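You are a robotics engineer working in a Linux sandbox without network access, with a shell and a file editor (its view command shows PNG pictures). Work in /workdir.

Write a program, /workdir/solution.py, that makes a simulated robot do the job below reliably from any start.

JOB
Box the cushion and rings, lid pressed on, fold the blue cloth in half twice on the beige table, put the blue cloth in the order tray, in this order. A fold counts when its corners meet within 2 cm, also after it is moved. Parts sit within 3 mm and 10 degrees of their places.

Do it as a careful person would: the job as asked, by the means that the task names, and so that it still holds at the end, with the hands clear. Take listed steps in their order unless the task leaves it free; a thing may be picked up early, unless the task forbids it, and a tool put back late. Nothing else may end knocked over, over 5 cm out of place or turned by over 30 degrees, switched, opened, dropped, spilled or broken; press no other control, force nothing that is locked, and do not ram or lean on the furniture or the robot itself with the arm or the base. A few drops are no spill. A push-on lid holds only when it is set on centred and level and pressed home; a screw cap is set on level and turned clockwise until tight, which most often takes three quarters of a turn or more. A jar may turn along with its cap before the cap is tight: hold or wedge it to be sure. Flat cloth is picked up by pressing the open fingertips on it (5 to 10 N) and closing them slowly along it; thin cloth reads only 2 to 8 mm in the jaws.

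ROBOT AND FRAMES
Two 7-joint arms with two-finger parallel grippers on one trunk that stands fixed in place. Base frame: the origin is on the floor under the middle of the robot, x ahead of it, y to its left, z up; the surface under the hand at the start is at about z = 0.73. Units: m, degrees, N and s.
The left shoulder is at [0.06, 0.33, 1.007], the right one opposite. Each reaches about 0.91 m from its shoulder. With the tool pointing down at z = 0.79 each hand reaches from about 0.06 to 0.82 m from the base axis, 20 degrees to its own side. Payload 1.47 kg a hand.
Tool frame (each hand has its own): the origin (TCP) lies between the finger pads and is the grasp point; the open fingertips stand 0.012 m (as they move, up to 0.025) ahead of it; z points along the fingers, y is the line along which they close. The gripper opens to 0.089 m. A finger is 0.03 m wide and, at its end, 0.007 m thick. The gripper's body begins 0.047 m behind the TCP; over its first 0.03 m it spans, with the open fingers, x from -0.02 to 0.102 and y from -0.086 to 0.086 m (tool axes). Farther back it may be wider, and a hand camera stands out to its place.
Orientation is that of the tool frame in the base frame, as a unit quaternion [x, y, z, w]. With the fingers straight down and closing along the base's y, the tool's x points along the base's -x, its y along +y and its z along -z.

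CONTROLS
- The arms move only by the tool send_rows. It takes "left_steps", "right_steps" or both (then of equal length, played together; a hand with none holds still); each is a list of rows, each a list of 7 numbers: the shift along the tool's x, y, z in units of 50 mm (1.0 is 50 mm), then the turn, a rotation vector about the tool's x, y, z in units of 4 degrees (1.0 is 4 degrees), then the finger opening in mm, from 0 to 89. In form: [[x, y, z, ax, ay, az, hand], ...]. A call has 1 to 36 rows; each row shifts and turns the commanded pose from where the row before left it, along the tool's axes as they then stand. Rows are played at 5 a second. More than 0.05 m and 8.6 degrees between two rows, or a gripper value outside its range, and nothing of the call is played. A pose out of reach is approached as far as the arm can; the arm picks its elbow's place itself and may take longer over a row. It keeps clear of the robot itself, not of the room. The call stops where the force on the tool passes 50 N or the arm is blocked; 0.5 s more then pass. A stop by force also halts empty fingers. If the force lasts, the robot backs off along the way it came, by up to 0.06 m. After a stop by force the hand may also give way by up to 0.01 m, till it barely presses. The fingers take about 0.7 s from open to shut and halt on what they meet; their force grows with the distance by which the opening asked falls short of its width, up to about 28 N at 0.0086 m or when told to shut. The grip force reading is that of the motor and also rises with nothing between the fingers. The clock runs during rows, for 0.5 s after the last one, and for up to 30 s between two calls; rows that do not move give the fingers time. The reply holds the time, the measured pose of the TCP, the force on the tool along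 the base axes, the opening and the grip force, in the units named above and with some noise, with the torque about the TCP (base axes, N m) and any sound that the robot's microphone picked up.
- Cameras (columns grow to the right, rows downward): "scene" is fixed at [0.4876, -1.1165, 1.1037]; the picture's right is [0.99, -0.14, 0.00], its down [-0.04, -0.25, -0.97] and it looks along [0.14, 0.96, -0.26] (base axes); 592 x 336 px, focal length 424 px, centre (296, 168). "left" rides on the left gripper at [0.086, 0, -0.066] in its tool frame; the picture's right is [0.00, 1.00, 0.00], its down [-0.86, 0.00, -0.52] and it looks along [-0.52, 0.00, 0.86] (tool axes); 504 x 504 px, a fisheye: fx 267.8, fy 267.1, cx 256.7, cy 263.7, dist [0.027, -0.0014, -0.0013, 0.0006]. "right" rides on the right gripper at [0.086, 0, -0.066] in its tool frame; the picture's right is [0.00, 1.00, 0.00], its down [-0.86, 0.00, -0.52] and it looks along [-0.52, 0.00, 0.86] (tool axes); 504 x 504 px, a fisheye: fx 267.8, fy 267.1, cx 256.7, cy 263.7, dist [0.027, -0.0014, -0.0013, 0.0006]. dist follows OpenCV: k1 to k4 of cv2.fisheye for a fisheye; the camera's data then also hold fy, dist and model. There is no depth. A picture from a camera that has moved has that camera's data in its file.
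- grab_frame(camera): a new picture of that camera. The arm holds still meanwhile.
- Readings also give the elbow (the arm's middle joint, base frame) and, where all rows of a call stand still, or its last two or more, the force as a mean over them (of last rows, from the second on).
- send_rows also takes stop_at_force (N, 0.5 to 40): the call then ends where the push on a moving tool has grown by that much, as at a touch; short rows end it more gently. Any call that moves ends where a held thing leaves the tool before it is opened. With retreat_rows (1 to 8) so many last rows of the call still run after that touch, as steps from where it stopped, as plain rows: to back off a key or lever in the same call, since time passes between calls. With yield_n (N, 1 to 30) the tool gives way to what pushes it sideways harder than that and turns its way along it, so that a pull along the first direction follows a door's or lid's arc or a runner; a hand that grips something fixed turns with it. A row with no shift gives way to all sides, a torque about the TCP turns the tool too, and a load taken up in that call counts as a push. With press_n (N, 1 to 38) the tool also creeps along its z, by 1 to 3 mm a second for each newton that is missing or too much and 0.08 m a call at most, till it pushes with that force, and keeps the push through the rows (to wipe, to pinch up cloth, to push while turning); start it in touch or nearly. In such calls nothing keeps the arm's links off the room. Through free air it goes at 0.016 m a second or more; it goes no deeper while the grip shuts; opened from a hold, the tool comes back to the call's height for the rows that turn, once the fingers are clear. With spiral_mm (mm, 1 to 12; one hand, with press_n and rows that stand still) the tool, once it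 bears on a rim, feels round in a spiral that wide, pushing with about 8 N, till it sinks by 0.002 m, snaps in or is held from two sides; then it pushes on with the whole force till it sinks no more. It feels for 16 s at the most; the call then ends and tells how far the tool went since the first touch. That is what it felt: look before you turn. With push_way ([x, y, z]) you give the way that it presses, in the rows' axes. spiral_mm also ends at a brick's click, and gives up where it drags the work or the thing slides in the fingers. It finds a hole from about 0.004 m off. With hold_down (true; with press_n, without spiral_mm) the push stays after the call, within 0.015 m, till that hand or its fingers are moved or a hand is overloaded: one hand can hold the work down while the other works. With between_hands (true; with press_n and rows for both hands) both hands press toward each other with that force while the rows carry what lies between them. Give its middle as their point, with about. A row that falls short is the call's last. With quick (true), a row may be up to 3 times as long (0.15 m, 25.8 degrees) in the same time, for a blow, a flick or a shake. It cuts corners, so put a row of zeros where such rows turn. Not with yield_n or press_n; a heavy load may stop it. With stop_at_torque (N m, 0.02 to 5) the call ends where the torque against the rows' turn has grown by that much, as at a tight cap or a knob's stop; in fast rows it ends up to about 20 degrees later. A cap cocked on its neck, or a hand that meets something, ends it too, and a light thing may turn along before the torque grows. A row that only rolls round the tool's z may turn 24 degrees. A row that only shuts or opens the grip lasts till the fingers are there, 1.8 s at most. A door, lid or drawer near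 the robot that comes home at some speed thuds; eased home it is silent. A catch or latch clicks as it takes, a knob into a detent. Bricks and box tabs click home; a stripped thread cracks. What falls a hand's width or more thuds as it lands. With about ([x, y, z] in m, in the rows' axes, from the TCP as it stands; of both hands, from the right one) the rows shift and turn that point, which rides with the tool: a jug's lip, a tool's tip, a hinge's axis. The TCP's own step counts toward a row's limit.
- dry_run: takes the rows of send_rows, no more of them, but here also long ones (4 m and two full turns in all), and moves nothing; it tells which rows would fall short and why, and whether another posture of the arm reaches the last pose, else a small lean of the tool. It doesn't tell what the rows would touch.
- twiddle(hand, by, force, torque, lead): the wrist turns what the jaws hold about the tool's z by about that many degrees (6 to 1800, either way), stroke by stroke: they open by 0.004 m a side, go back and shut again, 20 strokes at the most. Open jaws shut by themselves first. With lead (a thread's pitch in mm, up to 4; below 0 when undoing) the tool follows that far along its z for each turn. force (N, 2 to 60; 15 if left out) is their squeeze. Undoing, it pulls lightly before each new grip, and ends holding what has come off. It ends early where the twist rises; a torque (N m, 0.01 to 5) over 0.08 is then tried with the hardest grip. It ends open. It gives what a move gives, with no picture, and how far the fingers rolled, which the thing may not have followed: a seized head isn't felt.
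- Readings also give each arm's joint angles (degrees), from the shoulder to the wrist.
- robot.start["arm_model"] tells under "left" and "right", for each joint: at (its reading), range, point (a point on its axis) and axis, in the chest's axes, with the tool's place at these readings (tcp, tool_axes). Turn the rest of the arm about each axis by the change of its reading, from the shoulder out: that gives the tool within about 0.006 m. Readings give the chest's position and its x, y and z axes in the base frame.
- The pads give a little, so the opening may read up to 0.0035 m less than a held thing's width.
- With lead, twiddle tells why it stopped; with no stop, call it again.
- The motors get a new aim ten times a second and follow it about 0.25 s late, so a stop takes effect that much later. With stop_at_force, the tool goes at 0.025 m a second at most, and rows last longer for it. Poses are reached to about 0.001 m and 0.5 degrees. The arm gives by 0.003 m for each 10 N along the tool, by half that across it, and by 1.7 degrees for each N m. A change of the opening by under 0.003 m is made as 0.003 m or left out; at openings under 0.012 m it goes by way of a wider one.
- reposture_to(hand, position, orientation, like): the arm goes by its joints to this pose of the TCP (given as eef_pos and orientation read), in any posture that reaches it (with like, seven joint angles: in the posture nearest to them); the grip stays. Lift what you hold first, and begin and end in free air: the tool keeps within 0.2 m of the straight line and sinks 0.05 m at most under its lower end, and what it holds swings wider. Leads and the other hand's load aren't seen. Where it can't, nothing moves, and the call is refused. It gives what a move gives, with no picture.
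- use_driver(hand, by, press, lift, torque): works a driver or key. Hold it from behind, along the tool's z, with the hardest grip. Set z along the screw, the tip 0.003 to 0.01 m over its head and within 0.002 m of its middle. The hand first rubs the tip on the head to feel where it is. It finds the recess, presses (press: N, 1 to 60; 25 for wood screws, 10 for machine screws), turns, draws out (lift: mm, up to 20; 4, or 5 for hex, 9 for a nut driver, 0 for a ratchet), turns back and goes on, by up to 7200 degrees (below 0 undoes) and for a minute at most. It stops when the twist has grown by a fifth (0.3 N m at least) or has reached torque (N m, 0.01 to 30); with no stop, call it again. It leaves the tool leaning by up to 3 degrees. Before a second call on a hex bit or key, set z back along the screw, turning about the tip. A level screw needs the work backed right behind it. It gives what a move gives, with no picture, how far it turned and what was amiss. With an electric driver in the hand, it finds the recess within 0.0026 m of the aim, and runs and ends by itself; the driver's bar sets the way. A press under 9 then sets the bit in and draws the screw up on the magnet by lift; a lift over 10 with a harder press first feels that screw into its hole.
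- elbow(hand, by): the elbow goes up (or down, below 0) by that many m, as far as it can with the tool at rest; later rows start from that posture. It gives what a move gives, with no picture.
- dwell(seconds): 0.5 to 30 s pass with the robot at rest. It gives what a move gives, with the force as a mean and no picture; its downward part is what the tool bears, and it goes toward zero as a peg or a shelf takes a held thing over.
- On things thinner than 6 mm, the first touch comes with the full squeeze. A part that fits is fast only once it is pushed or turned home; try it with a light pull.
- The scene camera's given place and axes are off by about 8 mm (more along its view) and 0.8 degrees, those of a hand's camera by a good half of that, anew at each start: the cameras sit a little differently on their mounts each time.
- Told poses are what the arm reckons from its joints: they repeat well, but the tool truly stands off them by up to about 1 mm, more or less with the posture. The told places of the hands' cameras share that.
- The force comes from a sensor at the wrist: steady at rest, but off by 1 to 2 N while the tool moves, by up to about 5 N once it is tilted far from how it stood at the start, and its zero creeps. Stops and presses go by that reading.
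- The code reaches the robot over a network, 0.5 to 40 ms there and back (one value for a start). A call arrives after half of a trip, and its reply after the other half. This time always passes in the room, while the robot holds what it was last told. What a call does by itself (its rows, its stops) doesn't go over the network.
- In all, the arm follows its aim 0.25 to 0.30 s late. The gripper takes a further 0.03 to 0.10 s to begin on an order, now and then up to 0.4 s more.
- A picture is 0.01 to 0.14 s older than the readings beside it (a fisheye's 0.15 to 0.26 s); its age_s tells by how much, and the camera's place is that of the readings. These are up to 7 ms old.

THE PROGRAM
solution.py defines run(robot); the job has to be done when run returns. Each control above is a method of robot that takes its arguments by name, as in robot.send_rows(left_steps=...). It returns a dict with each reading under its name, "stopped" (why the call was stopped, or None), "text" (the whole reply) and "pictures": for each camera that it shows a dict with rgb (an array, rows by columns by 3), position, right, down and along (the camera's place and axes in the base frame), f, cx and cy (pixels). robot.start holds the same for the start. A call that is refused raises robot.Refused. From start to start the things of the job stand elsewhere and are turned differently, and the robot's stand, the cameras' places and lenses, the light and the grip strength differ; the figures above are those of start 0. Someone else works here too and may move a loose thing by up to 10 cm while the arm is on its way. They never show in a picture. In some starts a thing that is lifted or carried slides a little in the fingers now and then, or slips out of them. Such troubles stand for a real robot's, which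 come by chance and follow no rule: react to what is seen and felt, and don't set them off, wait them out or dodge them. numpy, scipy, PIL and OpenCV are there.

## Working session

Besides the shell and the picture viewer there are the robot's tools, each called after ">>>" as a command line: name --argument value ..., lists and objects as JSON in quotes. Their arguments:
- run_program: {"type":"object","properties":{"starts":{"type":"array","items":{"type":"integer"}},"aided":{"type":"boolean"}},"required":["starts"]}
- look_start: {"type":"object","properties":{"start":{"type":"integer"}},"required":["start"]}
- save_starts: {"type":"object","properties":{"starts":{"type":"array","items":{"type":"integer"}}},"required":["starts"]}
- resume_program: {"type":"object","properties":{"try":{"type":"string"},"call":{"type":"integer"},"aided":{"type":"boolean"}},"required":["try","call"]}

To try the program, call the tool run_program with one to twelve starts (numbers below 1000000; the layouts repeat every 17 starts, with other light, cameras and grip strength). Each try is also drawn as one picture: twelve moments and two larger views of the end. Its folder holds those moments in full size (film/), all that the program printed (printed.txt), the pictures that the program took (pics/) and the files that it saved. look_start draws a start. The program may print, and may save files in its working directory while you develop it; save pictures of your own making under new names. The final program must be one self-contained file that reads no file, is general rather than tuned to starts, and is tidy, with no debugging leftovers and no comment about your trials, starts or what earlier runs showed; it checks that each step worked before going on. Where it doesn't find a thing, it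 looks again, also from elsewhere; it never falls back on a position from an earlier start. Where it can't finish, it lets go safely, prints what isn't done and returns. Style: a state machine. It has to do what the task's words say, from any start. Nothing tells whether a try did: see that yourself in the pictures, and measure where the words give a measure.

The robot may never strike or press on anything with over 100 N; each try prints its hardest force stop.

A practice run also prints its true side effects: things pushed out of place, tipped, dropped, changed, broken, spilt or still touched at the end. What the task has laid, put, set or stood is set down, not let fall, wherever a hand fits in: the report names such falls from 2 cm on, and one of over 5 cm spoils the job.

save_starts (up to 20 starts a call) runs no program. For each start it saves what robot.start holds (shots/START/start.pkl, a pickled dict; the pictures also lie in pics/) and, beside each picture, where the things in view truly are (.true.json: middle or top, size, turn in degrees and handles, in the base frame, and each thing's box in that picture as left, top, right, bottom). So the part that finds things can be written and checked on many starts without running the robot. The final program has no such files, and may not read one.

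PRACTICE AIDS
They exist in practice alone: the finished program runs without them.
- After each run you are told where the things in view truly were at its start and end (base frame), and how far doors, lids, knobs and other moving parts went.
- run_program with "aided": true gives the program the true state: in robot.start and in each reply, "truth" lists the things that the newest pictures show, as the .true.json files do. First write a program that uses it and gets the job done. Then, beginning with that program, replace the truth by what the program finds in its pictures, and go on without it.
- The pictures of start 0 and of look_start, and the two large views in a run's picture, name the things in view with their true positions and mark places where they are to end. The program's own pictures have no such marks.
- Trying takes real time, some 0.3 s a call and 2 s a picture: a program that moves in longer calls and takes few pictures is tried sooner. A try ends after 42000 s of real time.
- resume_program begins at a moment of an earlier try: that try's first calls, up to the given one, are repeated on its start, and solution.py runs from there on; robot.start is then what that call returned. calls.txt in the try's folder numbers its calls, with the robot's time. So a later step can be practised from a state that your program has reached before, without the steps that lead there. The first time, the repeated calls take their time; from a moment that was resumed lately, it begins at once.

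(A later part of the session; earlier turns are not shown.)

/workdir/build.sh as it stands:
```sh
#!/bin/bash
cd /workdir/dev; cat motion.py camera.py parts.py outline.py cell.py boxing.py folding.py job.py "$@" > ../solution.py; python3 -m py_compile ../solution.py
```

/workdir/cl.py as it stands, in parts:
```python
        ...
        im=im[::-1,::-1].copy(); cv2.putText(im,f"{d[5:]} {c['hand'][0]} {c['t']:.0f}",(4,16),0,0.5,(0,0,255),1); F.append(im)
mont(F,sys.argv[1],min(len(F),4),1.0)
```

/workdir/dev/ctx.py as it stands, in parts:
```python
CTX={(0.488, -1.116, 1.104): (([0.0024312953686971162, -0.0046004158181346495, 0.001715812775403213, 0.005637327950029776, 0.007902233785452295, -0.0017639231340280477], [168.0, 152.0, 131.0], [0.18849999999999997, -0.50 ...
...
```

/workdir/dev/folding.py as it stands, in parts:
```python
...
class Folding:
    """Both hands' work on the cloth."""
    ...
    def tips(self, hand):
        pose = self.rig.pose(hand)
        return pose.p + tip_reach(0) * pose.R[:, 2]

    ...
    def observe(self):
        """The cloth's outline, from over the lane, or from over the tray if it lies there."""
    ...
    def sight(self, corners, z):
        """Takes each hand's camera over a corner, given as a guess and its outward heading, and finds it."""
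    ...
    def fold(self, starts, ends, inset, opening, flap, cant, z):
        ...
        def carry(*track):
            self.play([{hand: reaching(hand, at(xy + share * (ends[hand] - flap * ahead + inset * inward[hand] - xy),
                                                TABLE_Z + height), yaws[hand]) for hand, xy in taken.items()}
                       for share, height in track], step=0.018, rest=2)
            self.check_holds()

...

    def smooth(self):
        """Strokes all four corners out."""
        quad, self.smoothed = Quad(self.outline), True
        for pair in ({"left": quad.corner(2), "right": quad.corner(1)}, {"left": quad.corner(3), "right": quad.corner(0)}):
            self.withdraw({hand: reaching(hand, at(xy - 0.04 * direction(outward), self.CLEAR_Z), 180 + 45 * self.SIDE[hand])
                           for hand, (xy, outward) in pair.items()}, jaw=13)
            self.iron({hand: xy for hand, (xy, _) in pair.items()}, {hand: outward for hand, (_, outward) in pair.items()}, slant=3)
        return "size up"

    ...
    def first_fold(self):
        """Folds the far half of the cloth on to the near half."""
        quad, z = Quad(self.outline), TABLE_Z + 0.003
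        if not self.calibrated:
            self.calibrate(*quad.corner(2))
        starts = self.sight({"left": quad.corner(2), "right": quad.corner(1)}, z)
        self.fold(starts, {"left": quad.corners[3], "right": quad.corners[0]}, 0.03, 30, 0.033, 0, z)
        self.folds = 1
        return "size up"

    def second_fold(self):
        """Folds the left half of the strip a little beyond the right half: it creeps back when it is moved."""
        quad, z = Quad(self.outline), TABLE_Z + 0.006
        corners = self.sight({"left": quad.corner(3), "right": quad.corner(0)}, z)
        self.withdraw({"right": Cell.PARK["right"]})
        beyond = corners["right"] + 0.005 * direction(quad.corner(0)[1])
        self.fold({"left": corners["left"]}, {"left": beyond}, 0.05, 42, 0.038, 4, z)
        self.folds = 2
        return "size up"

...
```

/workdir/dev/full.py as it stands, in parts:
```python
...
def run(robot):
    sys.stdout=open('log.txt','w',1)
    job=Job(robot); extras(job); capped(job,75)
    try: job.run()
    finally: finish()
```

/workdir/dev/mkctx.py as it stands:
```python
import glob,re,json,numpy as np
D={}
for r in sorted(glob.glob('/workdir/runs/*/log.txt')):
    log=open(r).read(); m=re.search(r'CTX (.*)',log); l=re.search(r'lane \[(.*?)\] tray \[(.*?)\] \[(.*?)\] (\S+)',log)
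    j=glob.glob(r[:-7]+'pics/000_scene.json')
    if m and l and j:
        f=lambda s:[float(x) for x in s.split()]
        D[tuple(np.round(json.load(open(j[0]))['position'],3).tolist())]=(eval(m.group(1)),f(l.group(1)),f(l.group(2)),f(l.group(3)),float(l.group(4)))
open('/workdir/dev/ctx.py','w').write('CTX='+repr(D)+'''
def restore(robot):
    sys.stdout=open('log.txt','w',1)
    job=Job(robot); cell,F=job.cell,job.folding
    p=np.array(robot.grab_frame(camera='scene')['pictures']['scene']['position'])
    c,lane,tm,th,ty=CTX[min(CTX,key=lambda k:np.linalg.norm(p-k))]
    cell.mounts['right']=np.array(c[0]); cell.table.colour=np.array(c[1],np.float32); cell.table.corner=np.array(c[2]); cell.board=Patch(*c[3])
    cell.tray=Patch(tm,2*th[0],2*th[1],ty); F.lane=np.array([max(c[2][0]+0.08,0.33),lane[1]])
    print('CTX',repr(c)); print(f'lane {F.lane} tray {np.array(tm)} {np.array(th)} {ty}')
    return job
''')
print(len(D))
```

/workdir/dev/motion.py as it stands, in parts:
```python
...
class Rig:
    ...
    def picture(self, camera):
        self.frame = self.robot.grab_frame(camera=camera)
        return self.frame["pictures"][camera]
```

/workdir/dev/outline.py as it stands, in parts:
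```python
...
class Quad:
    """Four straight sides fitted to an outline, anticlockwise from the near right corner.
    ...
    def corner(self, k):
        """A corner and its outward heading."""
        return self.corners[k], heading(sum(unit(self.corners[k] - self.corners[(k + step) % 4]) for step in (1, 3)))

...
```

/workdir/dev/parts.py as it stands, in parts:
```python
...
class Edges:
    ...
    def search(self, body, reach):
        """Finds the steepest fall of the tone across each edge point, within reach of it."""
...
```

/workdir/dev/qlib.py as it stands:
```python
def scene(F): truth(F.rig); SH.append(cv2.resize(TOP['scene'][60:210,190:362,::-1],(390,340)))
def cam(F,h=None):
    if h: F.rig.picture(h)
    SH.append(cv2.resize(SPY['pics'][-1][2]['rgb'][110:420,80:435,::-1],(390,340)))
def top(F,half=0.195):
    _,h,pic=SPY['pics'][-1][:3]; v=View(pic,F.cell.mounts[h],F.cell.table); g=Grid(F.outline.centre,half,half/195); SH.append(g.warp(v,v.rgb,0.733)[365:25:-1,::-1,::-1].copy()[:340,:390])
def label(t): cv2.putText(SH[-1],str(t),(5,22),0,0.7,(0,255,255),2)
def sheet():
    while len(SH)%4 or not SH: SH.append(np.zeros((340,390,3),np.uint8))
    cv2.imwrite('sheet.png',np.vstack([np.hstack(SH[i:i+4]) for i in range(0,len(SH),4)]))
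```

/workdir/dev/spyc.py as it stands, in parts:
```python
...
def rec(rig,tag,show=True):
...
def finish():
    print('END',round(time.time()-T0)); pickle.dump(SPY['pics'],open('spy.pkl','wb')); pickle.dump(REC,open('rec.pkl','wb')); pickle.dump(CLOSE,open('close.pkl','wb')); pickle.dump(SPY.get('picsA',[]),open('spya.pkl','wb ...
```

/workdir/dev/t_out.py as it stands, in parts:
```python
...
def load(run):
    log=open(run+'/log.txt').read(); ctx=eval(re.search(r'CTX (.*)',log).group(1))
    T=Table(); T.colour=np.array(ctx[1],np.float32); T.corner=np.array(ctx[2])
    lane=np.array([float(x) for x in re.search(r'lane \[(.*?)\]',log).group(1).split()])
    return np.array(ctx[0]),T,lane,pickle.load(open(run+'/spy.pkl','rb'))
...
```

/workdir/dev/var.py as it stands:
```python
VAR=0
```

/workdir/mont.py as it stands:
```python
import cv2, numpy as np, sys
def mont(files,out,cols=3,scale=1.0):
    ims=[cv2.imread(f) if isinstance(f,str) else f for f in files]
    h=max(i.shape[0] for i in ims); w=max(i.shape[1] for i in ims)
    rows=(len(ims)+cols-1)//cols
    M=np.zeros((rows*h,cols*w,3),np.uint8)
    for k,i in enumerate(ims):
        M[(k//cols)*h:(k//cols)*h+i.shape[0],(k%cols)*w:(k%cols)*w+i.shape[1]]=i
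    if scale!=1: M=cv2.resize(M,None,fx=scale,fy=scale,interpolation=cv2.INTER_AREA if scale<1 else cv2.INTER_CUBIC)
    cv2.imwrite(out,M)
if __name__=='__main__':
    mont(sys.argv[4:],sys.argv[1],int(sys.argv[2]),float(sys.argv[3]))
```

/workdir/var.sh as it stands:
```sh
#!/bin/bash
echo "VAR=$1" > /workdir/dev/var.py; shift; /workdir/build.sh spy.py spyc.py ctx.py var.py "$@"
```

```bash
cd /workdir && for s in 34 37 39 42 41 35; do echo "== $s"; grep -E "first_|second |delive|pinch l [0-9.]*mm [0-9]*N$|inspect top| sight|true \[" runs/069_start$s/log.txt | grep -vE "sight (left|right)|observe" | cut -c8-120 | head -32; done
```

```text
== 34
find_lane lane [0.33  0.022] tray [0.436 0.354] [0.118 0.117] 77.4 true [0.431, 0.35, 0.734] 77.0
pinch l 2.0mm 28N
  first_ landed   52,-2,4 30,2,9 slid -4,3 9,2
  first_ ironed   -7,6,4 -31,9,5 slid -5,4 11,1
fold
  second pinched  -7,5,4 18,278,24 35,273,13 slid 0,2
pinch l 3.2mm 28N
  second landed   -7,4,0 -2,43,30 15,38,20 slid -1,-2
  second ironed   -8,3,0 -6,-12,13 7,1,19 slid -2,-10 XY 18 3D 24
  second ironed   -8,3,0 -6,-12,13 6,1,19 slid -1,-11 XY 18 3D 24

  delive before   -8,3,0 -6,-12,13 6,1,19 XY 18 3D 24
  delive pinched  -8,4,0 -6,-8,15 8,4,20 XY 18 3D 26
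pinch l 4.7mm 28N
  delive landed   -3,-1,2 11,1,15 2,18,19 XY 20 3D 26
  delive dropped  -3,-1,2 12,0,14 1,19,20 XY 22 3D 28
  delive final    -3,-1,2 12,0,14 1,19,20 XY 22 3D 28
inspect top8 cover 0.27 true [28, 4, 19, 23] quad [167, 171, 142, 142] flaw 9 in tray -0.023
== 37
find_lane lane [0.33  0.129] tray [0.382 0.451] [0.124 0.123] 80.5 true [0.382, 0.446, 0.734] 80.0
pinch l 2.8mm 3N
  first_ landed   36,-1,11 33,-4,16 slid 3,0 7,5
  first_ ironed   5,1,12 11,-2,18 slid 3,2 8,6
fold
  second pinched  5,1,12 24,282,32 18,285,13 slid 0,1
pinch l 3.9mm 23N
  second landed   2,1,11 8,44,37 -1,43,17 slid 1,-2
  second ironed   -1,1,3 8,-15,6 -6,4,12 slid 2,-4 XY 24 3D 24
  second ironed   -1,1,3 8,-14,6 -7,4,12 slid 3,-4 XY 23 3D 24

  delive before   -1,1,3 8,-14,6 -7,4,12 XY 23 3D 24
  delive pinched  -1,0,2 6,-14,6 -11,6,9 XY 26 3D 26
pinch l 4.5mm 23N
  delive landed   2,10,1 14,19,2 -8,5,7 XY 26 3D 27
  delive dropped  2,11,6 14,20,7 -8,7,12 XY 26 3D 26
  delive final    2,11,6 14,20,7 -8,7,12 XY 26 3D 26
inspect top9 cover 0.26 true [15, 13, 16, 26] quad [175, 164, 134, 138] flaw 17 in tray -0.025
== 39
find_lane lane [0.382 0.144] tray [0.539 0.475] [0.122 0.121] 4.3 true [0.535, 0.469, 0.734] 4.0
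pinch l 3.1mm 28N
  first_ landed   45,1,1 48,-3,5 slid 5,4 2,6
  first_ ironed   -18,3,10 -15,-3,-3 slid 8,2 2,11
fold
  second pinched  -17,3,11 -10,300,20 -4,288,6 slid -1,4
pinch l 3.1mm 28N
  second landed   -18,0,7 -13,59,26 -4,49,12 slid -1,3
  second ironed   -19,-1,1 -25,-14,13 -5,-11,7 slid 1,2 XY 29 3D 31
  second ironed   -18,-1,1 -26,-14,13 -14,-10,5 slid -13,-15 XY 30 3D 32

  delive before   -18,-1,1 -26,-14,13 -14,-10,5 XY 30 3D 32
  delive pinched  -19,1,1 -26,-11,15 -11,-6,6 XY 28 3D 32
pinch l 5.3mm 6N
  delive landed   0,-11,2 14,-12,13 7,3,5 XY 18 3D 23
  delive dropped  0,-11,2 14,-12,13 6,2,5 XY 18 3D 23
  delive final    0,-11,2 14,-12,13 6,2,5 XY 18 3D 23
inspect top9 cover 0.29 true [8, 11, 18, 18] quad [175, 171, 145, 153] flaw 10 in tray -0.024
== 42
find_lane lane [0.377 0.103] tray [0.539 0.442] [0.122 0.122] 66.9 true [0.529, 0.445, 0.734] 67.0
pinch l 2.3mm 28N
  first_ landed   41,6,11 38,-4,7 slid 2,0 0,3
  first_ ironed   4,3,11 13,-1,18 slid 0,-2 0,6
fold
  second pinched  4,2,11 11,288,26 23,293,4 slid 0,1
pinch l 2.7mm 28N
  second landed   2,3,10 7,63,34 23,71,12 slid 3,-10
  second ironed   -1,2,6 6,-11,8 3,-9,16 slid 0,-9 XY 15 3D 19
  second ironed   0,2,6 7,-9,9 0,-9,14 slid 1,-9 XY 13 3D 17

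  delive before   0,2,6 7,-9,9 0,-9,14 XY 13 3D 17
  delive pinched  -2,2,4 7,-8,9 -2,-5,14 XY 13 3D 15
pinch l 4.3mm 28N
  delive landed   0,0,7 15,10,4 7,2,10 XY 18 3D 18
  delive dropped  0,0,8 14,10,4 6,2,10 XY 17 3D 18
  delive final    0,0,8 14,10,4 6,2,10 XY 17 3D 18
inspect top10 cover 0.27 true [18, 8, 12, 13] quad [172, 172, 134, 149] flaw 12 in tray -0.024
== 41
find_lane lane [0.332 0.128] tray [0.441 0.497] [0.122 0.121] 75.4 true [0.441, 0.492, 0.734] 75.0
pinch l 2.9mm 5N
  first_ landed   53,6,7 31,-5,19 slid -5,-2 2,5
  first_ ironed   -10,8,-1 -2,-3,15 slid -7,-2 3,4
fold
  second pinched  10,-7,0 11,282,12 2,282,25 slid 0,1
pinch l 4.0mm 28N
  second landed   8,-4,-4 8,46,12 -2,44,23 slid 2,-3
  second ironed   8,-3,0 2,-8,15 -3,-13,10 slid 3,-6 XY 15 3D 18
  second ironed   8,-3,-1 -9,-8,14 -4,-14,9 slid -7,-20 XY 18 3D 23

  delive before   8,-3,-1 -9,-8,14 -4,-14,9 XY 18 3D 23
  delive pinched  8,-2,-1 -7,-3,18 -2,-13,9 XY 15 3D 24
pinch l 4.8mm 28N
  delive landed   2,1,-2 0,-4,17 14,-5,8 XY 15 3D 20
  delive dropped  2,1,-2 1,-4,17 14,-5,8 XY 15 3D 20
  delive final    2,1,-2 1,-4,17 14,-5,8 XY 15 3D 20
inspect top8 cover 0.27 true [20, 3, 17, 16] quad [180, 167, 137, 143] flaw 15 in tray -0.031
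pinch l 5.3mm 3N
pinch l 9.2mm 28N
  first_ landed   38,3,5 55,-8,0 slid -10,-2 0,2
  first_ ironed   -3,4,3 -4,0,9 slid -11,0 -2,2
fold
  second pinched  -3,4,4 -15,290,5 -19,284,15 slid 1,1
pinch l 7.9mm 26N
  second landed   -3,4,5 1,53,6 -5,49,16 slid 1,-1
  second ironed   -2,2,1 4,-14,3 3,11,17 slid 2,-3 XY 25 3D 29
  second ironed   -1,2,2 4,-18,5 0,7,18 slid -8,-27 XY 25 3D 28

  delive before   -1,2,2 4,-18,5 0,7,18 XY 25 3D 28
  delive pinched  -2,1,1 -1,-18,3 -4,7,16 XY 25 3D 28
pinch l 5.9mm 22N
== 35
find_lane lane [0.33 0.08] tray [0.42  0.433] [0.117 0.116] 16.5 true [0.419, 0.434, 0.734] 17.0
pinch l 2.9mm 6N
  first_ landed   24,6,3 43,8,8 slid -1,0 5,-1
  first_ ironed   17,7,21 -2,4,5 slid -53,-16 6,0
fold
  second pinched  17,7,21 -16,293,18 -18,285,15 slid 0,0
pinch l 9.6mm 25N
  second landed   13,7,20 2,62,27 -39,228,0 slid 0,-4
  second ironed   7,2,10 -3,0,6 -12,211,0 slid -2,-33 XY 211 3D 211
  second ironed   5,2,9 -3,0,6 -9,217,0 slid -1,-33 XY 217 3D 217
pinch l 2.3mm 28N
pinch l 2.9mm 8N
pinch l 3.6mm 4N
  first_ landed   47,0,14 51,-11,15 slid 0,0 1,-3
  first_ ironed   -25,9,2 -5,5,10 slid -6,2 1,-9
fold
  second pinched  -25,10,2 0,290,22 12,291,9 slid 0,1
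pinch l 3.6mm 28N
  second landed   -24,8,7 -14,61,39 -1,65,27 slid 0,-1
  second ironed   -27,13,0 -28,-6,8 -31,14,18 slid 2,-5 XY 34 3D 38
  second ironed   -26,12,0 -30,-5,6 -34,13,11 slid 3,-7 XY 36 3D 38
pinch l 4.0mm 6N
pinch l 8.1mm 16N
pinch l 4.0mm 8N
pinch l 3.2mm 28N
```

```bash
cd /workdir && cat > tops2.py <<'E'
# usage: tops2.py scale cols run... : top pictures of runs in sequence
import sys,glob,cv2,numpy as np
from mont import mont
F=[]
for r in sys.argv[3:]:
    r,_,rng=r.partition(':'); l=sorted(glob.glob(f'runs/{r}/top*.png'))
    if rng: a,b=rng.split('-'); l=l[int(a)-1:int(b)]
    l=[cv2.imread(f) for f in l]; cv2.putText(l[0],r.split('_')[-1],(5,45),0,0.8,(0,255,0),2); F+=l
mont(F,'v/a.png',int(sys.argv[2]),float(sys.argv[1]))
E
rm -f v/a.png; python3 tops2.py 0.45 8 069_start34 069_start37 069_start39 069_start42
```

```text
(no output)
```

View /workdir/v/a.png

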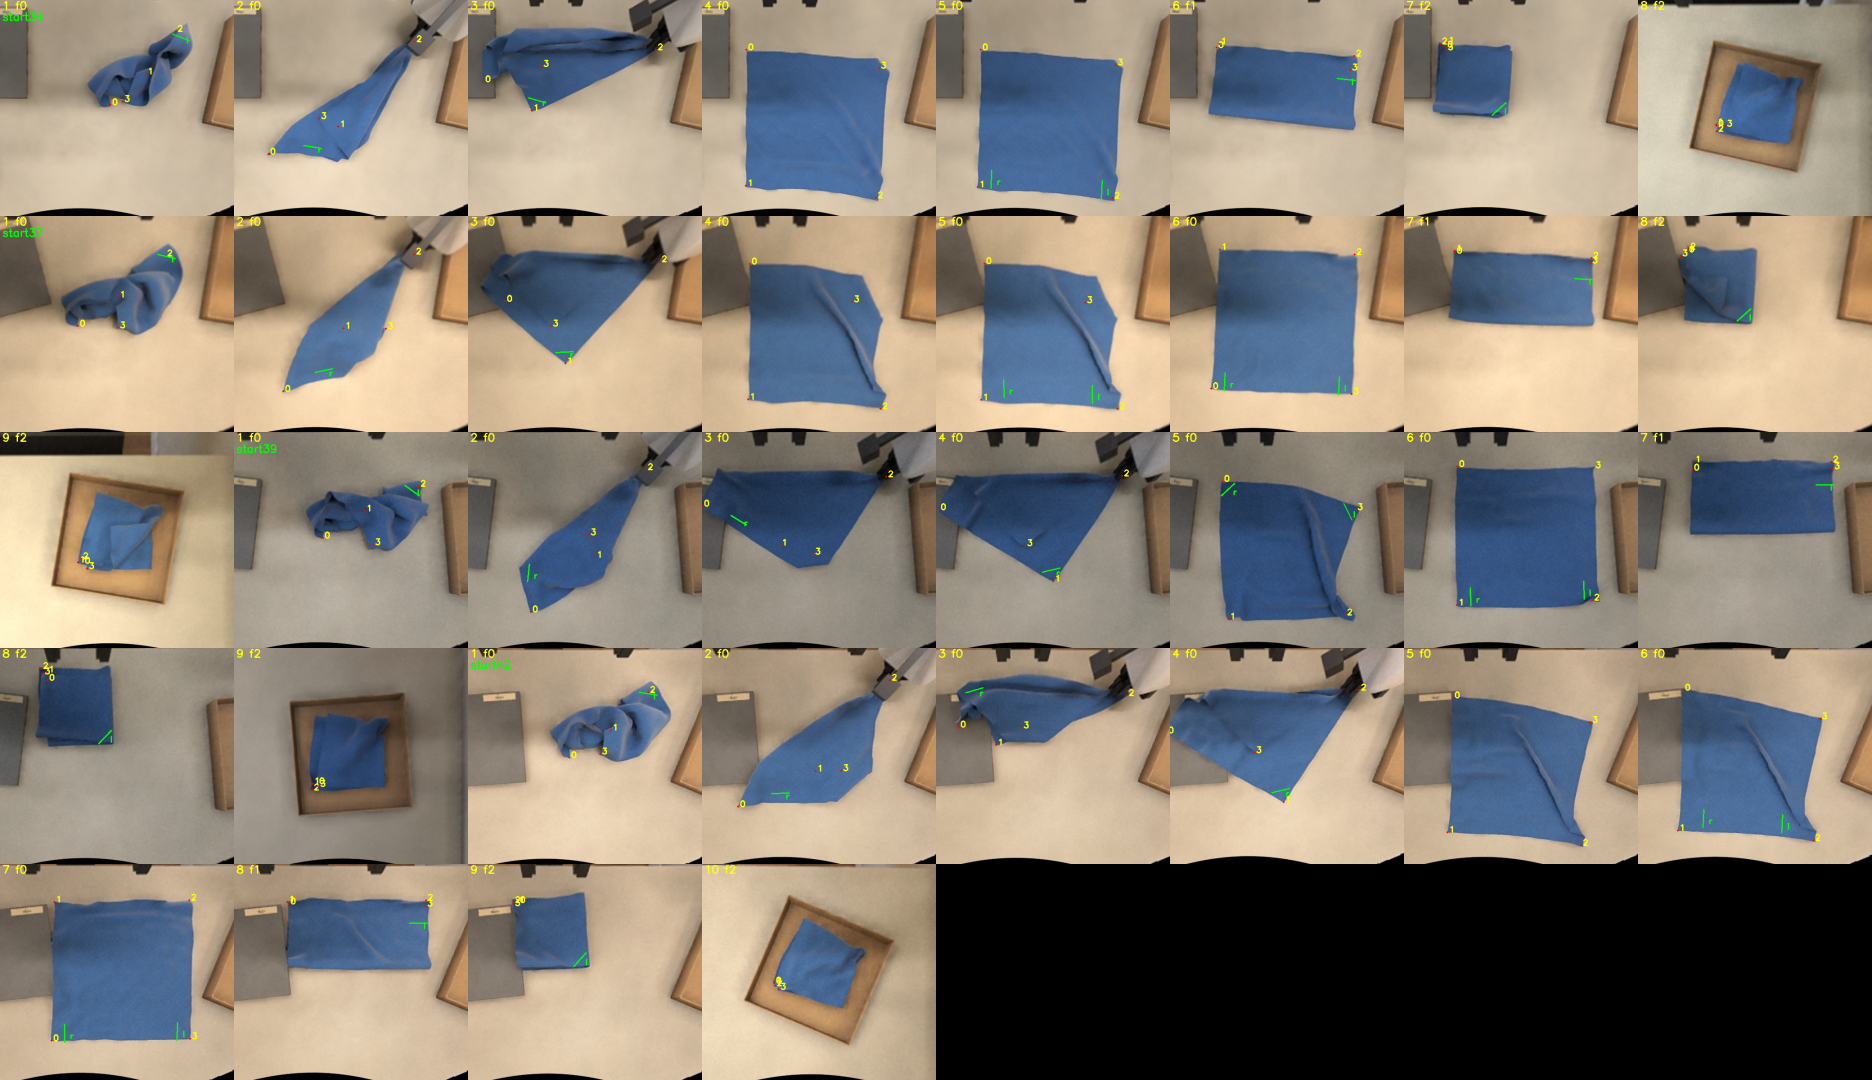

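```bash
cd /workdir && cat > an1.py <<'E'
import sys,glob,pickle,numpy as np
mm=lambda v:(np.asarray(v)*1000).round().astype(int).tolist()
f=lambda v:'('+','.join(f'{x:3d}' for x in mm(v))+')'
print('start t hand | z0(top,bot) len | pin rel top corner | tips@land rel bottom | corner rel tips: land, drop, stroked, ironed | bottom slid | final')
for d in sorted(glob.glob(f'runs/{sys.argv[1]}*')):
    try: R=pickle.load(open(d+'/rec.pkl','rb'))
    except: continue
    G=[]
    for r in R:
        if r['state']!='first_fold': continue
        if r['tag']=='before': G.append({})
        if G: G[-1][r['tag']]=r
    for g in G:
        if 'ironed' not in g: continue
        for (a,b),h in zip(g['before']['pairs'],('right','left')):
            C0=g['before']['C']; tp=g['pinched']['tips'][h]; tl=g['landed']['tips'][h]
            print(d[-2:],f"{g['before']['t']:5.0f}",h[0],f(C0[[b,a],2]-0.731),mm(np.linalg.norm(C0[b]-C0[a])),'|',f((tp-C0[b])[:2]),'|',f((tl-g['landed']['C'][a])[:2]),'|',*[f((g[k]['C'][b]-[tl[0],tl[1],0.731])[[0,2]]) for k in ('pinched','landed','dropped','stroked','ironed')][1:],'|',f((g['ironed']['C'][a]-C0[a])[:2]),'|',f(g['ironed']['C'][b]-g['ironed']['C'][a]))
E
python3 an1.py 069; python3 an1.py 053;  python3 an1.py 054
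```

```text
start t hand | z0(top,bot) len | pin rel top corner | tips@land rel bottom | corner rel tips: land, drop, stroked, ironed | bottom slid | final
34   371 r (  0,  0) 305 | (-32, 31) | ( 42, 27) | ( 10,  4) (  2, 15) (-50,  1) (-50,  4) | ( -5,  4) | ( -7,  6,  4)
34   371 l (  7,  0) 297 | (-34,-23) | ( 17,-20) | ( 13,  9) ( 23, 12) (-45,  2) (-46,  5) | ( 11,  1) | (-31,  9,  5)
35   323 r (  0,  0) 249 | (-40, 30) | (  8, 28) | ( 16,  3) ( 25,  3) (-29, 17) (-43, 21) | (-53,-16) | ( 17,  7, 21)
35   323 l (  0,  4) 305 | (-28,-36) | ( 40,-21) | (  3, 12) ( -4, 33) (-39,  6) (-41,  6) | (  6,  0) | ( -2,  4,  5)
35   828 r ( 10,  1) 300 | (-31, 36) | ( 37, 31) | ( 10, 15) ( 14, 20) (-59,  0) (-62,  2) | (  1, -9) | (-25,  9,  2)
35   828 l (  2,  0) 305 | (-34,-28) | ( 38,-30) | ( 13, 16) ( 16, 18) (-46,  2) (-49, 10) | ( -6,  2) | ( -5,  5, 10)
36   454 r (  1, 15) 304 | (-31, 30) | ( 29, 12) | ( -1, 18) ( 14, 10) (-23, 23) (-36, 22) | ( -1,-12) | ( -4, -2, 22)
36   454 l (  0,  6) 309 | (-34,-27) | ( 50,-35) | (  9,  3) ( 16,  3) (-14, 19) (-57, 19) | ( -9,  6) | ( -9, -3, 12)
36  1538 r (  1,  7) 312 | (-35, 34) | ( 29, 32) | (  4, 25) (  8, 16) (-21, 21) (-22, 21) | (  1, -2) | (  9, -5, 15)
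36  1538 l (  0, 20) 290 | (-29,-32) | ( 21,-21) | (  9, 14) (  2,  7) (-51, 11) (-51, 11) | (  3, 10) | (-28, -5, -4)
37   416 r (  0,  1) 310 | (-30, 30) | ( 35, 27) | (  1, 12) (-26, 14) (-30, 12) (-30, 12) | (  3,  2) | (  5,  1, 12)
37   416 l (  2,  0) 310 | (-33,-27) | ( 31,-29) | (  2, 17) (-14, 19) (-18, 18) (-19, 18) | (  8,  6) | ( 11, -2, 18)
38   398 r (  3,  0) 308 | (-32, 32) | ( 33, 29) | (  9, 16) ( 31, 22) (-55,  3) (-55,  3) | (  8,  1) | (-24,  2,  3)
38   398 l (  2,  0) 304 | (-34,-31) | ( 31,-32) | ( 12,  4) (  7, 12) (-37,  4) (-37,  4) | (-11, -4) | ( -5,  2,  4)
38   924 r (  6,  3) 312 | (-37, 30) | ( 30, 29) | ( 12, 17) ( 29, 14) (-47,  5) (-45,  9) | (  9, -8) | (-16,  4,  6)
38   924 l ( 21,  0) 304 | (-27,-29) | ( 37,-28) | ( 17, 16) ( 22, 10) (-30, 14) (-29, 25) | ( -5,  3) | (  6,-11, 25)
39   435 r (  1,  3) 307 | (-32, 30) | ( 34, 29) | ( 11,  3) (  5,  8) (-48, 15) (-49, 10) | (  8,  2) | (-18,  3, 10)
39   435 l ( 22,  7) 293 | (-36,-19) | ( 33,-27) | ( 15, 12) ( 14, 14) (-53,  2) (-48,  4) | (  2, 11) | (-15, -3, -3)
41   379 r (  5,  4) 301 | (-36, 29) | ( 36, 34) | ( 17, 13) (  5, 20) (-46,  8) (-48,  2) | ( -7, -2) | (-10,  8, -1)
41   379 l (  1,  0) 309 | (-34,-30) | ( 32,-30) | ( -1, 19) (-17,  8) (-32, 15) (-33, 15) | (  3,  4) | ( -2, -3, 15)
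41   869 r (  5,  4) 294 | (-34, 31) | ( 30, 34) | (  8, 14) (-31, 13) (-32,  7) (-35,  7) | ( -2,  2) | ( -3,  4,  3)
41   869 l (  2,  8) 306 | (-31,-31) | ( 39,-27) | ( 16, 12) (-13, 31) (-42,  5) (-44, 13) | (-11,  0) | ( -4,  0,  9)
42   470 r (  0,  3) 308 | (-31, 29) | ( 34, 34) | (  7, 14) (-17, 19) (-38,  7) (-32, 13) | (  0, -2) | (  4,  3, 11)
42   470 l (  0,  0) 308 | (-31,-28) | ( 36,-31) | (  2,  8) (-15, 21) (-22, 19) (-23, 19) | (  0,  6) | ( 13, -1, 18)
44   399 r (  2,  2) 305 | (-30, 30) | ( 38, 29) | ( -1, 21) (-11, 19) (-38,  9) (-35, 15) | ( -2, -1) | (  5,  0, 15)
44   399 l (  5,  4) 298 | (-34,-26) | ( 32,-34) | ( 14,  9) ( 21, 11) (-31,  9) (-32,  9) | ( -4,  3) | ( -1, -8,  9)
44   725 r (  6,  0) 305 | (-37, 28) | ( 44, 33) | ( 18,  9) (  8, 15) (-46,  5) (-46,  5) | (-22,  0) | (  2, 14,  5)
44   725 l (  6,  0) 298 | (-28,-34) | ( 35,-24) | ( -1, 24) (  5, 26) (-31, 11) (-33, 12) | ( -2,  0) | (  3,  5, 12)
44  1396 r (  0,  0) 297 | (-30, 33) | ( 29, 18) | ( -2, 21) ( 11,  8) (-42, 17) (-35, 22) | (  4, -1) | ( -7,-14, 22)
44  1396 l ( 13,  7) 288 | (-36,-26) | ( 36,-31) | ( 20, 16) ( 21, 25) (-46,  5) (-46,  8) | (-23,  0) | ( -7, -4,  3)
start t hand | z0(top,bot) len | pin rel top corner | tips@land rel bottom | corner rel tips: land, drop, stroked, ironed | bottom slid | final
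start t hand | z0(top,bot) len | pin rel top corner | tips@land rel bottom | corner rel tips: land, drop, stroked, ironed | bottom slid | finalTraceback (most recent call last):
  File "/workdir/an1.py", line 17, in <module>
    print(d[-2:],f"{g['before']['t']:5.0f}",h[0],f(C0[[b,a],2]-0.731),mm(np.linalg.norm(C0[b]-C0[a])),'|',f((tp-C0[b])[:2]),'|',f((tl-g['landed']['C'][a])[:2]),'|',*[f((g[k]['C'][b]-[tl[0],tl[1],0.731])[[0,2]]) for k in ('pinched','landed','dropped','stroked','ironed')][1:],'|',f((g['ironed']['C'][a]-C0[a])[:2]),'|',f(g['ironed']['C'][b]-g['ironed']['C'][a]))
                                                                                                                                                                         ~^^^
KeyError: 'dropped'
```

```bash
cd /workdir && rm -f v/a.png; sed -i 's/min(len(F),4),1.0)/min(len(F),int(__import__("os").environ.get("N",4))),float(__import__("os").environ.get("S",1)))/' cl.py; N=8 S=0.6 python3 cl.py v/a.png second_fold,square,tray 069_start34 069_start37 069_start39 069_start42 069_start41 069_start38
```

```text
(no output)
```

View /workdir/v/a.png

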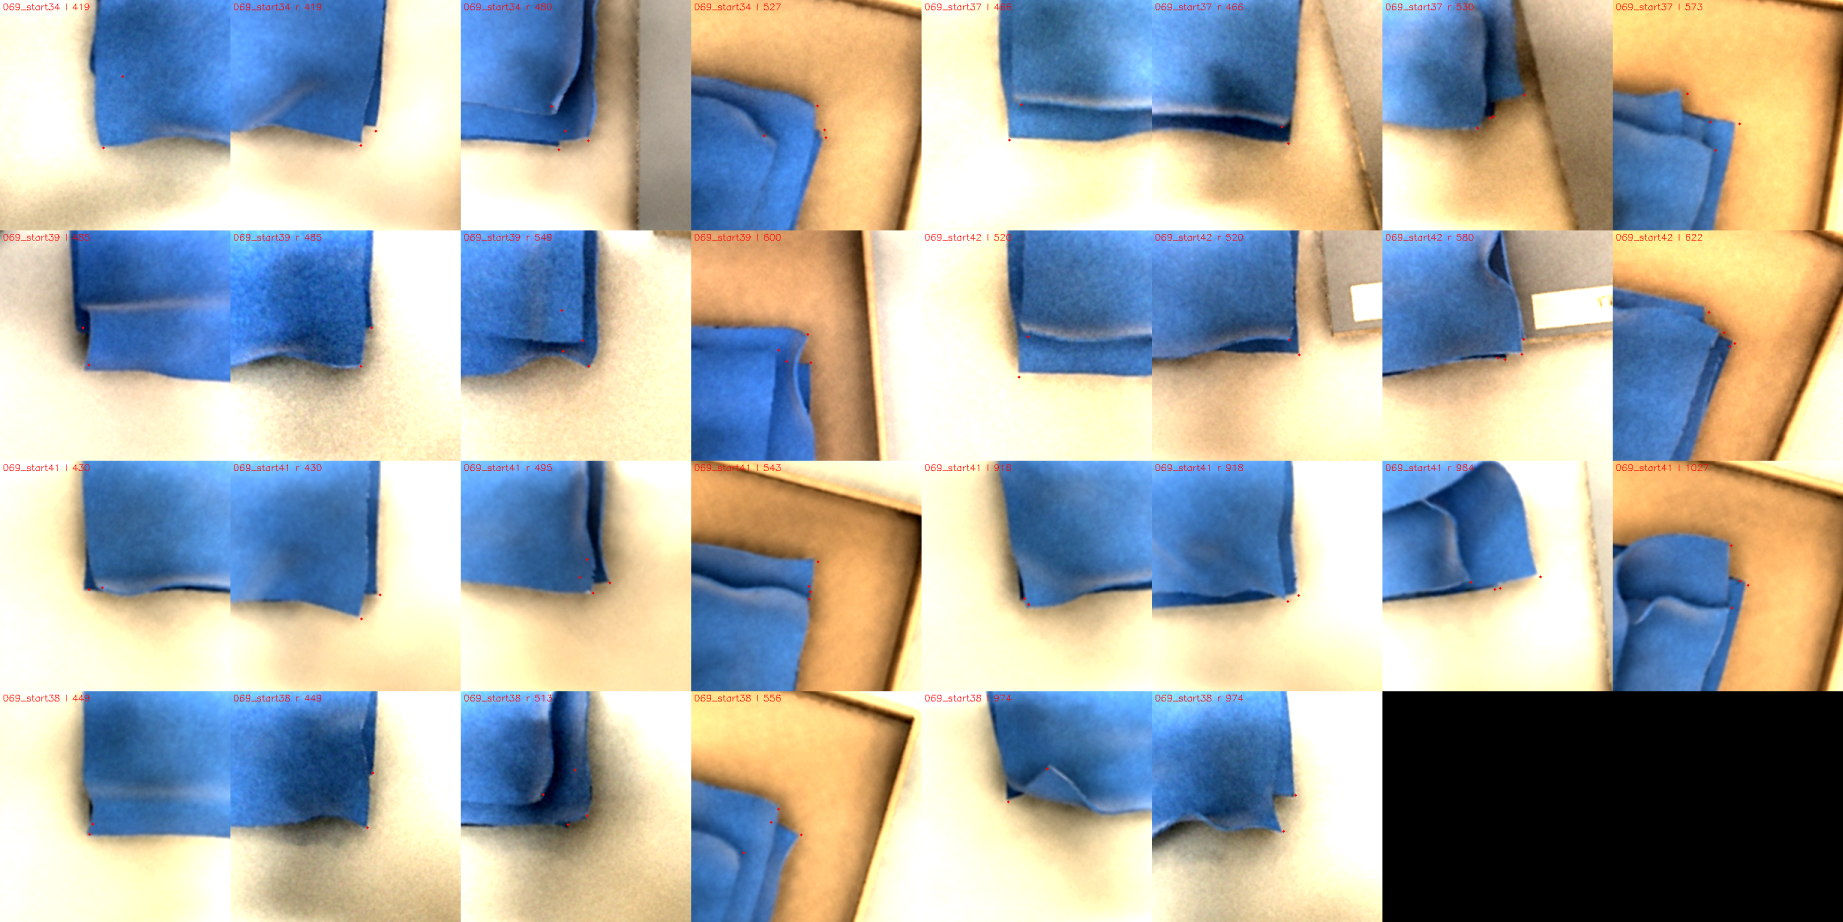

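```bash
cd /workdir
python3 - <<'E'
s=open('dev/mkctx.py').read()
s=s.replace("float(l.group(4)))","float(l.group(4)),(lambda k:[*np.array(f(k.group(1)))/1000,*np.radians(f(k.group(2)))] if k else None)(re.search(r'left mount \\[(.*?)\\] \\[(.*?)\\]',log)))")
s=s.replace("c,lane,tm,th,ty=CTX","c,lane,tm,th,ty,lm=CTX").replace("    return job","    if lm and robot.start['time']>0: cell.mounts['left']=np.array(lm); F.calibrated=True\n    return job")
s=s.replace("    if m and l and j:","    if m and l and j and ('left mount' in log or tuple(np.round(json.load(open(j[0]))['position'],3).tolist()) not in D):")
open('dev/mkctx.py','w').write(s)
s=open('dev/folding.py').read()
s=s.replace('0.03, 30, 0.033, 0, z)','*self.F1, z)').replace('0.05, 42, 0.038, 4, z)','*self.F2, z)').replace('    def smooth(self):','    F1, F2 = (0.03, 30, 0.033, 0), (0.05, 42, 0.038, 4)\n\n    def smooth(self):')
s=s.replace("ends[hand] - flap * ahead + inset","ends[hand] - (flap + 0.008) * ahead + inset")
open('dev/folding.py','w').write(s)
E
python3 dev/mkctx.py; grep -c . dev/ctx.py; for s in 37 42; do grep -n -B1 -A1 "left mount" runs/069_start$s/log.txt | cut -c1-100; done; awk '$0~/ 40[0-9]\.| 41[0-7]\./' runs/069_start37/calls.txt | cut -c1-100; awk '$0~/ 46[0-9]\.| 470\./' runs/069_start42/calls.txt | cut -c1-100
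```

```text
27
11
104- 398.9 begin
105:left mount [-1.5  0.7  0.9] [-0.19  0.04  0.04]
106- 416.0 sight left 2,1
117- 453.1 begin
118:left mount [-5.1  2.5  2.3] [-0.39 -0.09  0.  ]
119- 470.1 sight left 3,2
236 400.2 s elbow
237 403.6 s send_rows
238 403.6 s grab_frame
239 406.1 s send_rows
240 406.1 s grab_frame
241 408.7 s send_rows
242 408.7 s grab_frame
243 409.9 s elbow
244 412.4 s send_rows
245 412.4 s grab_frame
246 413.8 s send_rows
247 413.8 s grab_frame
248 416.0 s send_rows
249 416.0 s grab_frame
250 416.0 s grab_frame
251 416.0 s grab_frame
273 460.2 s send_rows
274 460.2 s grab_frame
275 462.7 s send_rows
276 462.7 s grab_frame
277 464.0 s elbow
278 466.6 s send_rows
279 466.6 s grab_frame
280 467.9 s send_rows
281 467.9 s grab_frame
282 470.1 s send_rows
283 470.1 s grab_frame
284 470.1 s grab_frame
285 470.2 s grab_frame
```

```bash
cd /workdir && cat > dev/q18.py <<'E'
LAST['quiet']=True
def close(F,pair,z):
    try: F.sight(pair,z)
    except Trouble as e: print(e)
    for c in CLOSE[-len(pair):]:
        im=c['pic']['rgb'][130:400,100:410,::-1]; SH.append(cv2.convertScaleAbs(cv2.resize(im,(390,340)),alpha=150/im.mean())); label(c['hand'])
def handpic(F,h,t):
    F.rig.picture(h); im=SPY['pics'][-1][2]['rgb'][190:460,100:410,::-1]; SH.append(cv2.convertScaleAbs(cv2.resize(im,(390,340)),alpha=130/im.mean())); label(t)
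_dr2=Folding.drop
def dr2(self):
    for h in self.held: handpic(self,h,'landed '+h)
    _dr2(self)
Folding.drop=dr2
def run(robot):
    job=restore(robot); F=job.folding; rig=F.rig
    F.F1,F.F2=[((0.07,30,0.033,0),(0.07,42,0.038,4))][VAR]
    try:
        F.outline=F.observe(); F.first_fold()
        F.outline=F.observe(); Q=Quad(F.outline); close(F,{"left":Q.corner(3),"right":Q.corner(0)},0.736); F.second_fold()
        F.outline=F.observe(); close(F,{"right":Quad(F.outline).corner(0)},0.738); top(F,0.12); scene(F)
    except Trouble as e: print('TROUBLE',e)
    finally: sheet(); finish()
E
./var.sh 0 qlib.py q18.py
```

```text
(no output)
```

>>> resume_program --try "069_start37" --call 249 --aided true

```text
start 37: the program ran to its end; ended at 537 s after 93 calls; force stops 0; side effects: none; picture: runs/070_start37/film.png
truly, at the start (base frame, m): ring box middle [0.292, -0.216, 0.747], turned 126.0 degrees; ring cushion middle [0.439, -0.122, 0.751], turned -162.0 degrees; copper ring middle [0.392, -0.191, 0.75], turned 118.0 degrees; copper ring middle [0.266, -0.353, 0.741], turned -18.0 degrees; copper ring middle [0.324, -0.357, 0.741], turned 132.0 degrees; ring box lid middle [0.292, -0.05, 0.754], turned -125.0 degrees; blue cloth middle [0.431, 0.129, 0.746], its own corners [[0.494, 0.043, 0.731], [0.43, 0.132, 0.731], [0.338, 0.237, 0.731], [0.498, 0.132, 0.731]], 28% lying open; beige table top [0.596, 0.152, 0.73], turned 90.0 degrees; order tray top [0.382, 0.446, 0.734], turned -100.0 degrees; grey work board middle [0.377, -0.156, 0.737], turned -75.0 degrees; order tray middle [0.382, 0.446, 0.744], turned -100.0 degrees
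truly, at the end (base frame, m): ring box middle [0.609, -0.26, 0.738], turned -177.0 degrees; ring box lid middle [0.609, -0.26, 0.762], turned -177.0 degrees; blue cloth middle [0.408, 0.045, 0.736], its own corners [[0.33, -0.022, 0.732], [0.331, -0.027, 0.731], [0.334, -0.032, 0.744], [0.339, -0.034, 0.734]], 26% lying open; beige table top [0.596, 0.152, 0.73], turned 90.0 degrees; order tray top [0.382, 0.446, 0.734], turned -100.0 degrees; grey work board middle [0.377, -0.157, 0.737], turned -75.0 degrees; order tray middle [0.382, 0.446, 0.744], turned -100.0 degrees; purple bead middle [0.574, -0.238, 0.521], turned -90.0 degrees; black work board middle [0.636, -0.143, 0.516], turned -90.0 degrees
```

>>> resume_program --try "069_start42" --call 283 --aided true

```text
start 42: the program ran to its end; ended at 588 s after 94 calls; force stops 0; side effects: none; picture: runs/071_start42/film.png
truly, at the start (base frame, m): ring box middle [0.622, -0.084, 0.744], turned 16.0 degrees; ring cushion middle [0.443, -0.346, 0.742], turned 151.0 degrees; copper ring middle [0.515, -0.189, 0.75], turned 81.0 degrees; copper ring middle [0.401, -0.079, 0.75], turned -85.0 degrees; copper ring middle [0.511, -0.086, 0.75], turned 179.0 degrees; ring box lid middle [0.64, -0.166, 0.751], turned 18.0 degrees; blue cloth middle [0.474, 0.145, 0.747], its own corners [[0.54, 0.068, 0.732], [0.479, 0.16, 0.731], [0.395, 0.243, 0.731], [0.532, 0.136, 0.731]], 26% lying open; beige table top [0.696, 0.152, 0.73], turned 90.0 degrees; order tray top [0.529, 0.445, 0.734], turned -113.0 degrees; grey work board middle [0.503, -0.155, 0.737], turned -86.0 degrees; order tray middle [0.529, 0.445, 0.744], turned -113.0 degrees
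truly, at the end (base frame, m): ring box middle [0.714, -0.266, 0.738], turned 4.0 degrees; ring box lid middle [0.714, -0.266, 0.762], turned 4.0 degrees; blue cloth middle [0.457, 0.042, 0.735], its own corners [[0.386, -0.035, 0.733], [0.386, -0.039, 0.731], [0.381, -0.028, 0.736], [0.441, -0.01, 0.736]], 26% lying open; beige table top [0.696, 0.152, 0.73], turned 90.0 degrees; order tray top [0.529, 0.445, 0.734], turned -113.0 degrees; grey work board middle [0.501, -0.161, 0.737], turned -84.0 degrees; order tray middle [0.529, 0.445, 0.744], turned -113.0 degrees
```

```bash
cd /workdir; tail -q -n +3 runs/07[01]_start*/log.txt; python3 an1.py 070; python3 an1.py 071; rm -f v/a.png; python3 mont.py v/a.png 1 0.9 runs/07[01]_*/sheet.png
```

```text
 419.8 observe top1 cover 1.07 true [312, 310, 300, 310] quad [314, 309, 309, 309] flaw 8
 434.3 pinch l 2.8mm 3N r 2.0mm 23N
 440.5   first_ landed   65,21,40 63,-19,34 slid 5,-1 4,2
 458.0   first_ ironed   -1,5,3 9,-2,6 slid 7,-3 5,4
 463.2 observe top2 cover 0.54 true [301, 6, 307, 11] quad [157, 315, 153, 309] flaw 7
 494.0   second pinched  -2,6,3 31,298,19 27,304,9 slid 0,2
 494.0 pinch l 4.5mm 7N
 500.1   second landed   -1,4,1 19,63,23 15,70,15 slid 0,1
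 514.7   second ironed   -2,4,1 7,-7,4 3,-7,14 slid 0,0 XY 14 3D 18
 526.3   second ironed   -1,5,1 8,-7,3 3,-5,13 slid 0,-4 XY 15 3D 16
 530.2 observe top3 cover 0.28 true [15, 5, 14, 11] quad [158, 157, 160, 160] flaw 8
END 835
 474.3 observe top1 cover 1.06 true [308, 308, 300, 308] quad [302, 307, 311, 311] flaw 9
 489.8 pinch l 2.0mm 27N r 2.7mm 4N
 496.0   first_ landed   65,11,18 56,-12,1 slid 3,1 -1,4
 514.4   first_ ironed   0,4,4 9,-6,16 slid 5,-2 -1,8
 519.6 observe top2 cover 0.54 true [300, 6, 310, 19] quad [148, 318, 157, 313] flaw 5
 546.0   second pinched  0,5,4 -5,259,32 0,295,10 slid -1,3
 546.0 pinch l 2.7mm 28N
 551.9   second landed   0,3,3 55,28,5 -5,52,23 slid -1,3
 566.6   second ironed   -1,3,2 54,28,5 -2,10,4 slid 0,2 XY 61 3D 61
 578.3   second ironed   0,4,2 55,29,5 -5,11,5 slid 0,0 XY 63 3D 63
 583.4 observe top3 cover 0.29 true [60, 4, 13, 63] quad [166, 159, 163, 155] flaw 9
END 1461
start t hand | z0(top,bot) len | pin rel top corner | tips@land rel bottom | corner rel tips: land, drop, stroked, ironed | bottom slid | final
37   422 r (  0,  1) 310 | (-28, 70) | ( 45, 68) | ( 20, 41) (-47,  5) (-44,  3) (-44,  3) | (  7, -3) | ( -1,  5,  3)
37   422 l (  2,  0) 310 | (-35,-66) | ( 41,-67) | ( 22, 35) (-34,  7) (-31,  6) (-31,  6) | (  5,  4) | (  9, -2,  6)
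start t hand | z0(top,bot) len | pin rel top corner | tips@land rel bottom | corner rel tips: land, drop, stroked, ironed | bottom slid | final
42   477 r (  0,  3) 308 | (-31, 70) | ( 41, 72) | ( 24, 21) (-41, 12) (-38,  7) (-39,  7) | (  5, -2) | (  0,  4,  4)
42   477 l (  0,  0) 308 | (-32,-68) | ( 43,-68) | ( 13,  2) ( 19, 15) (-33, 17) (-34, 17) | ( -1,  8) | (  9, -6, 16)
```

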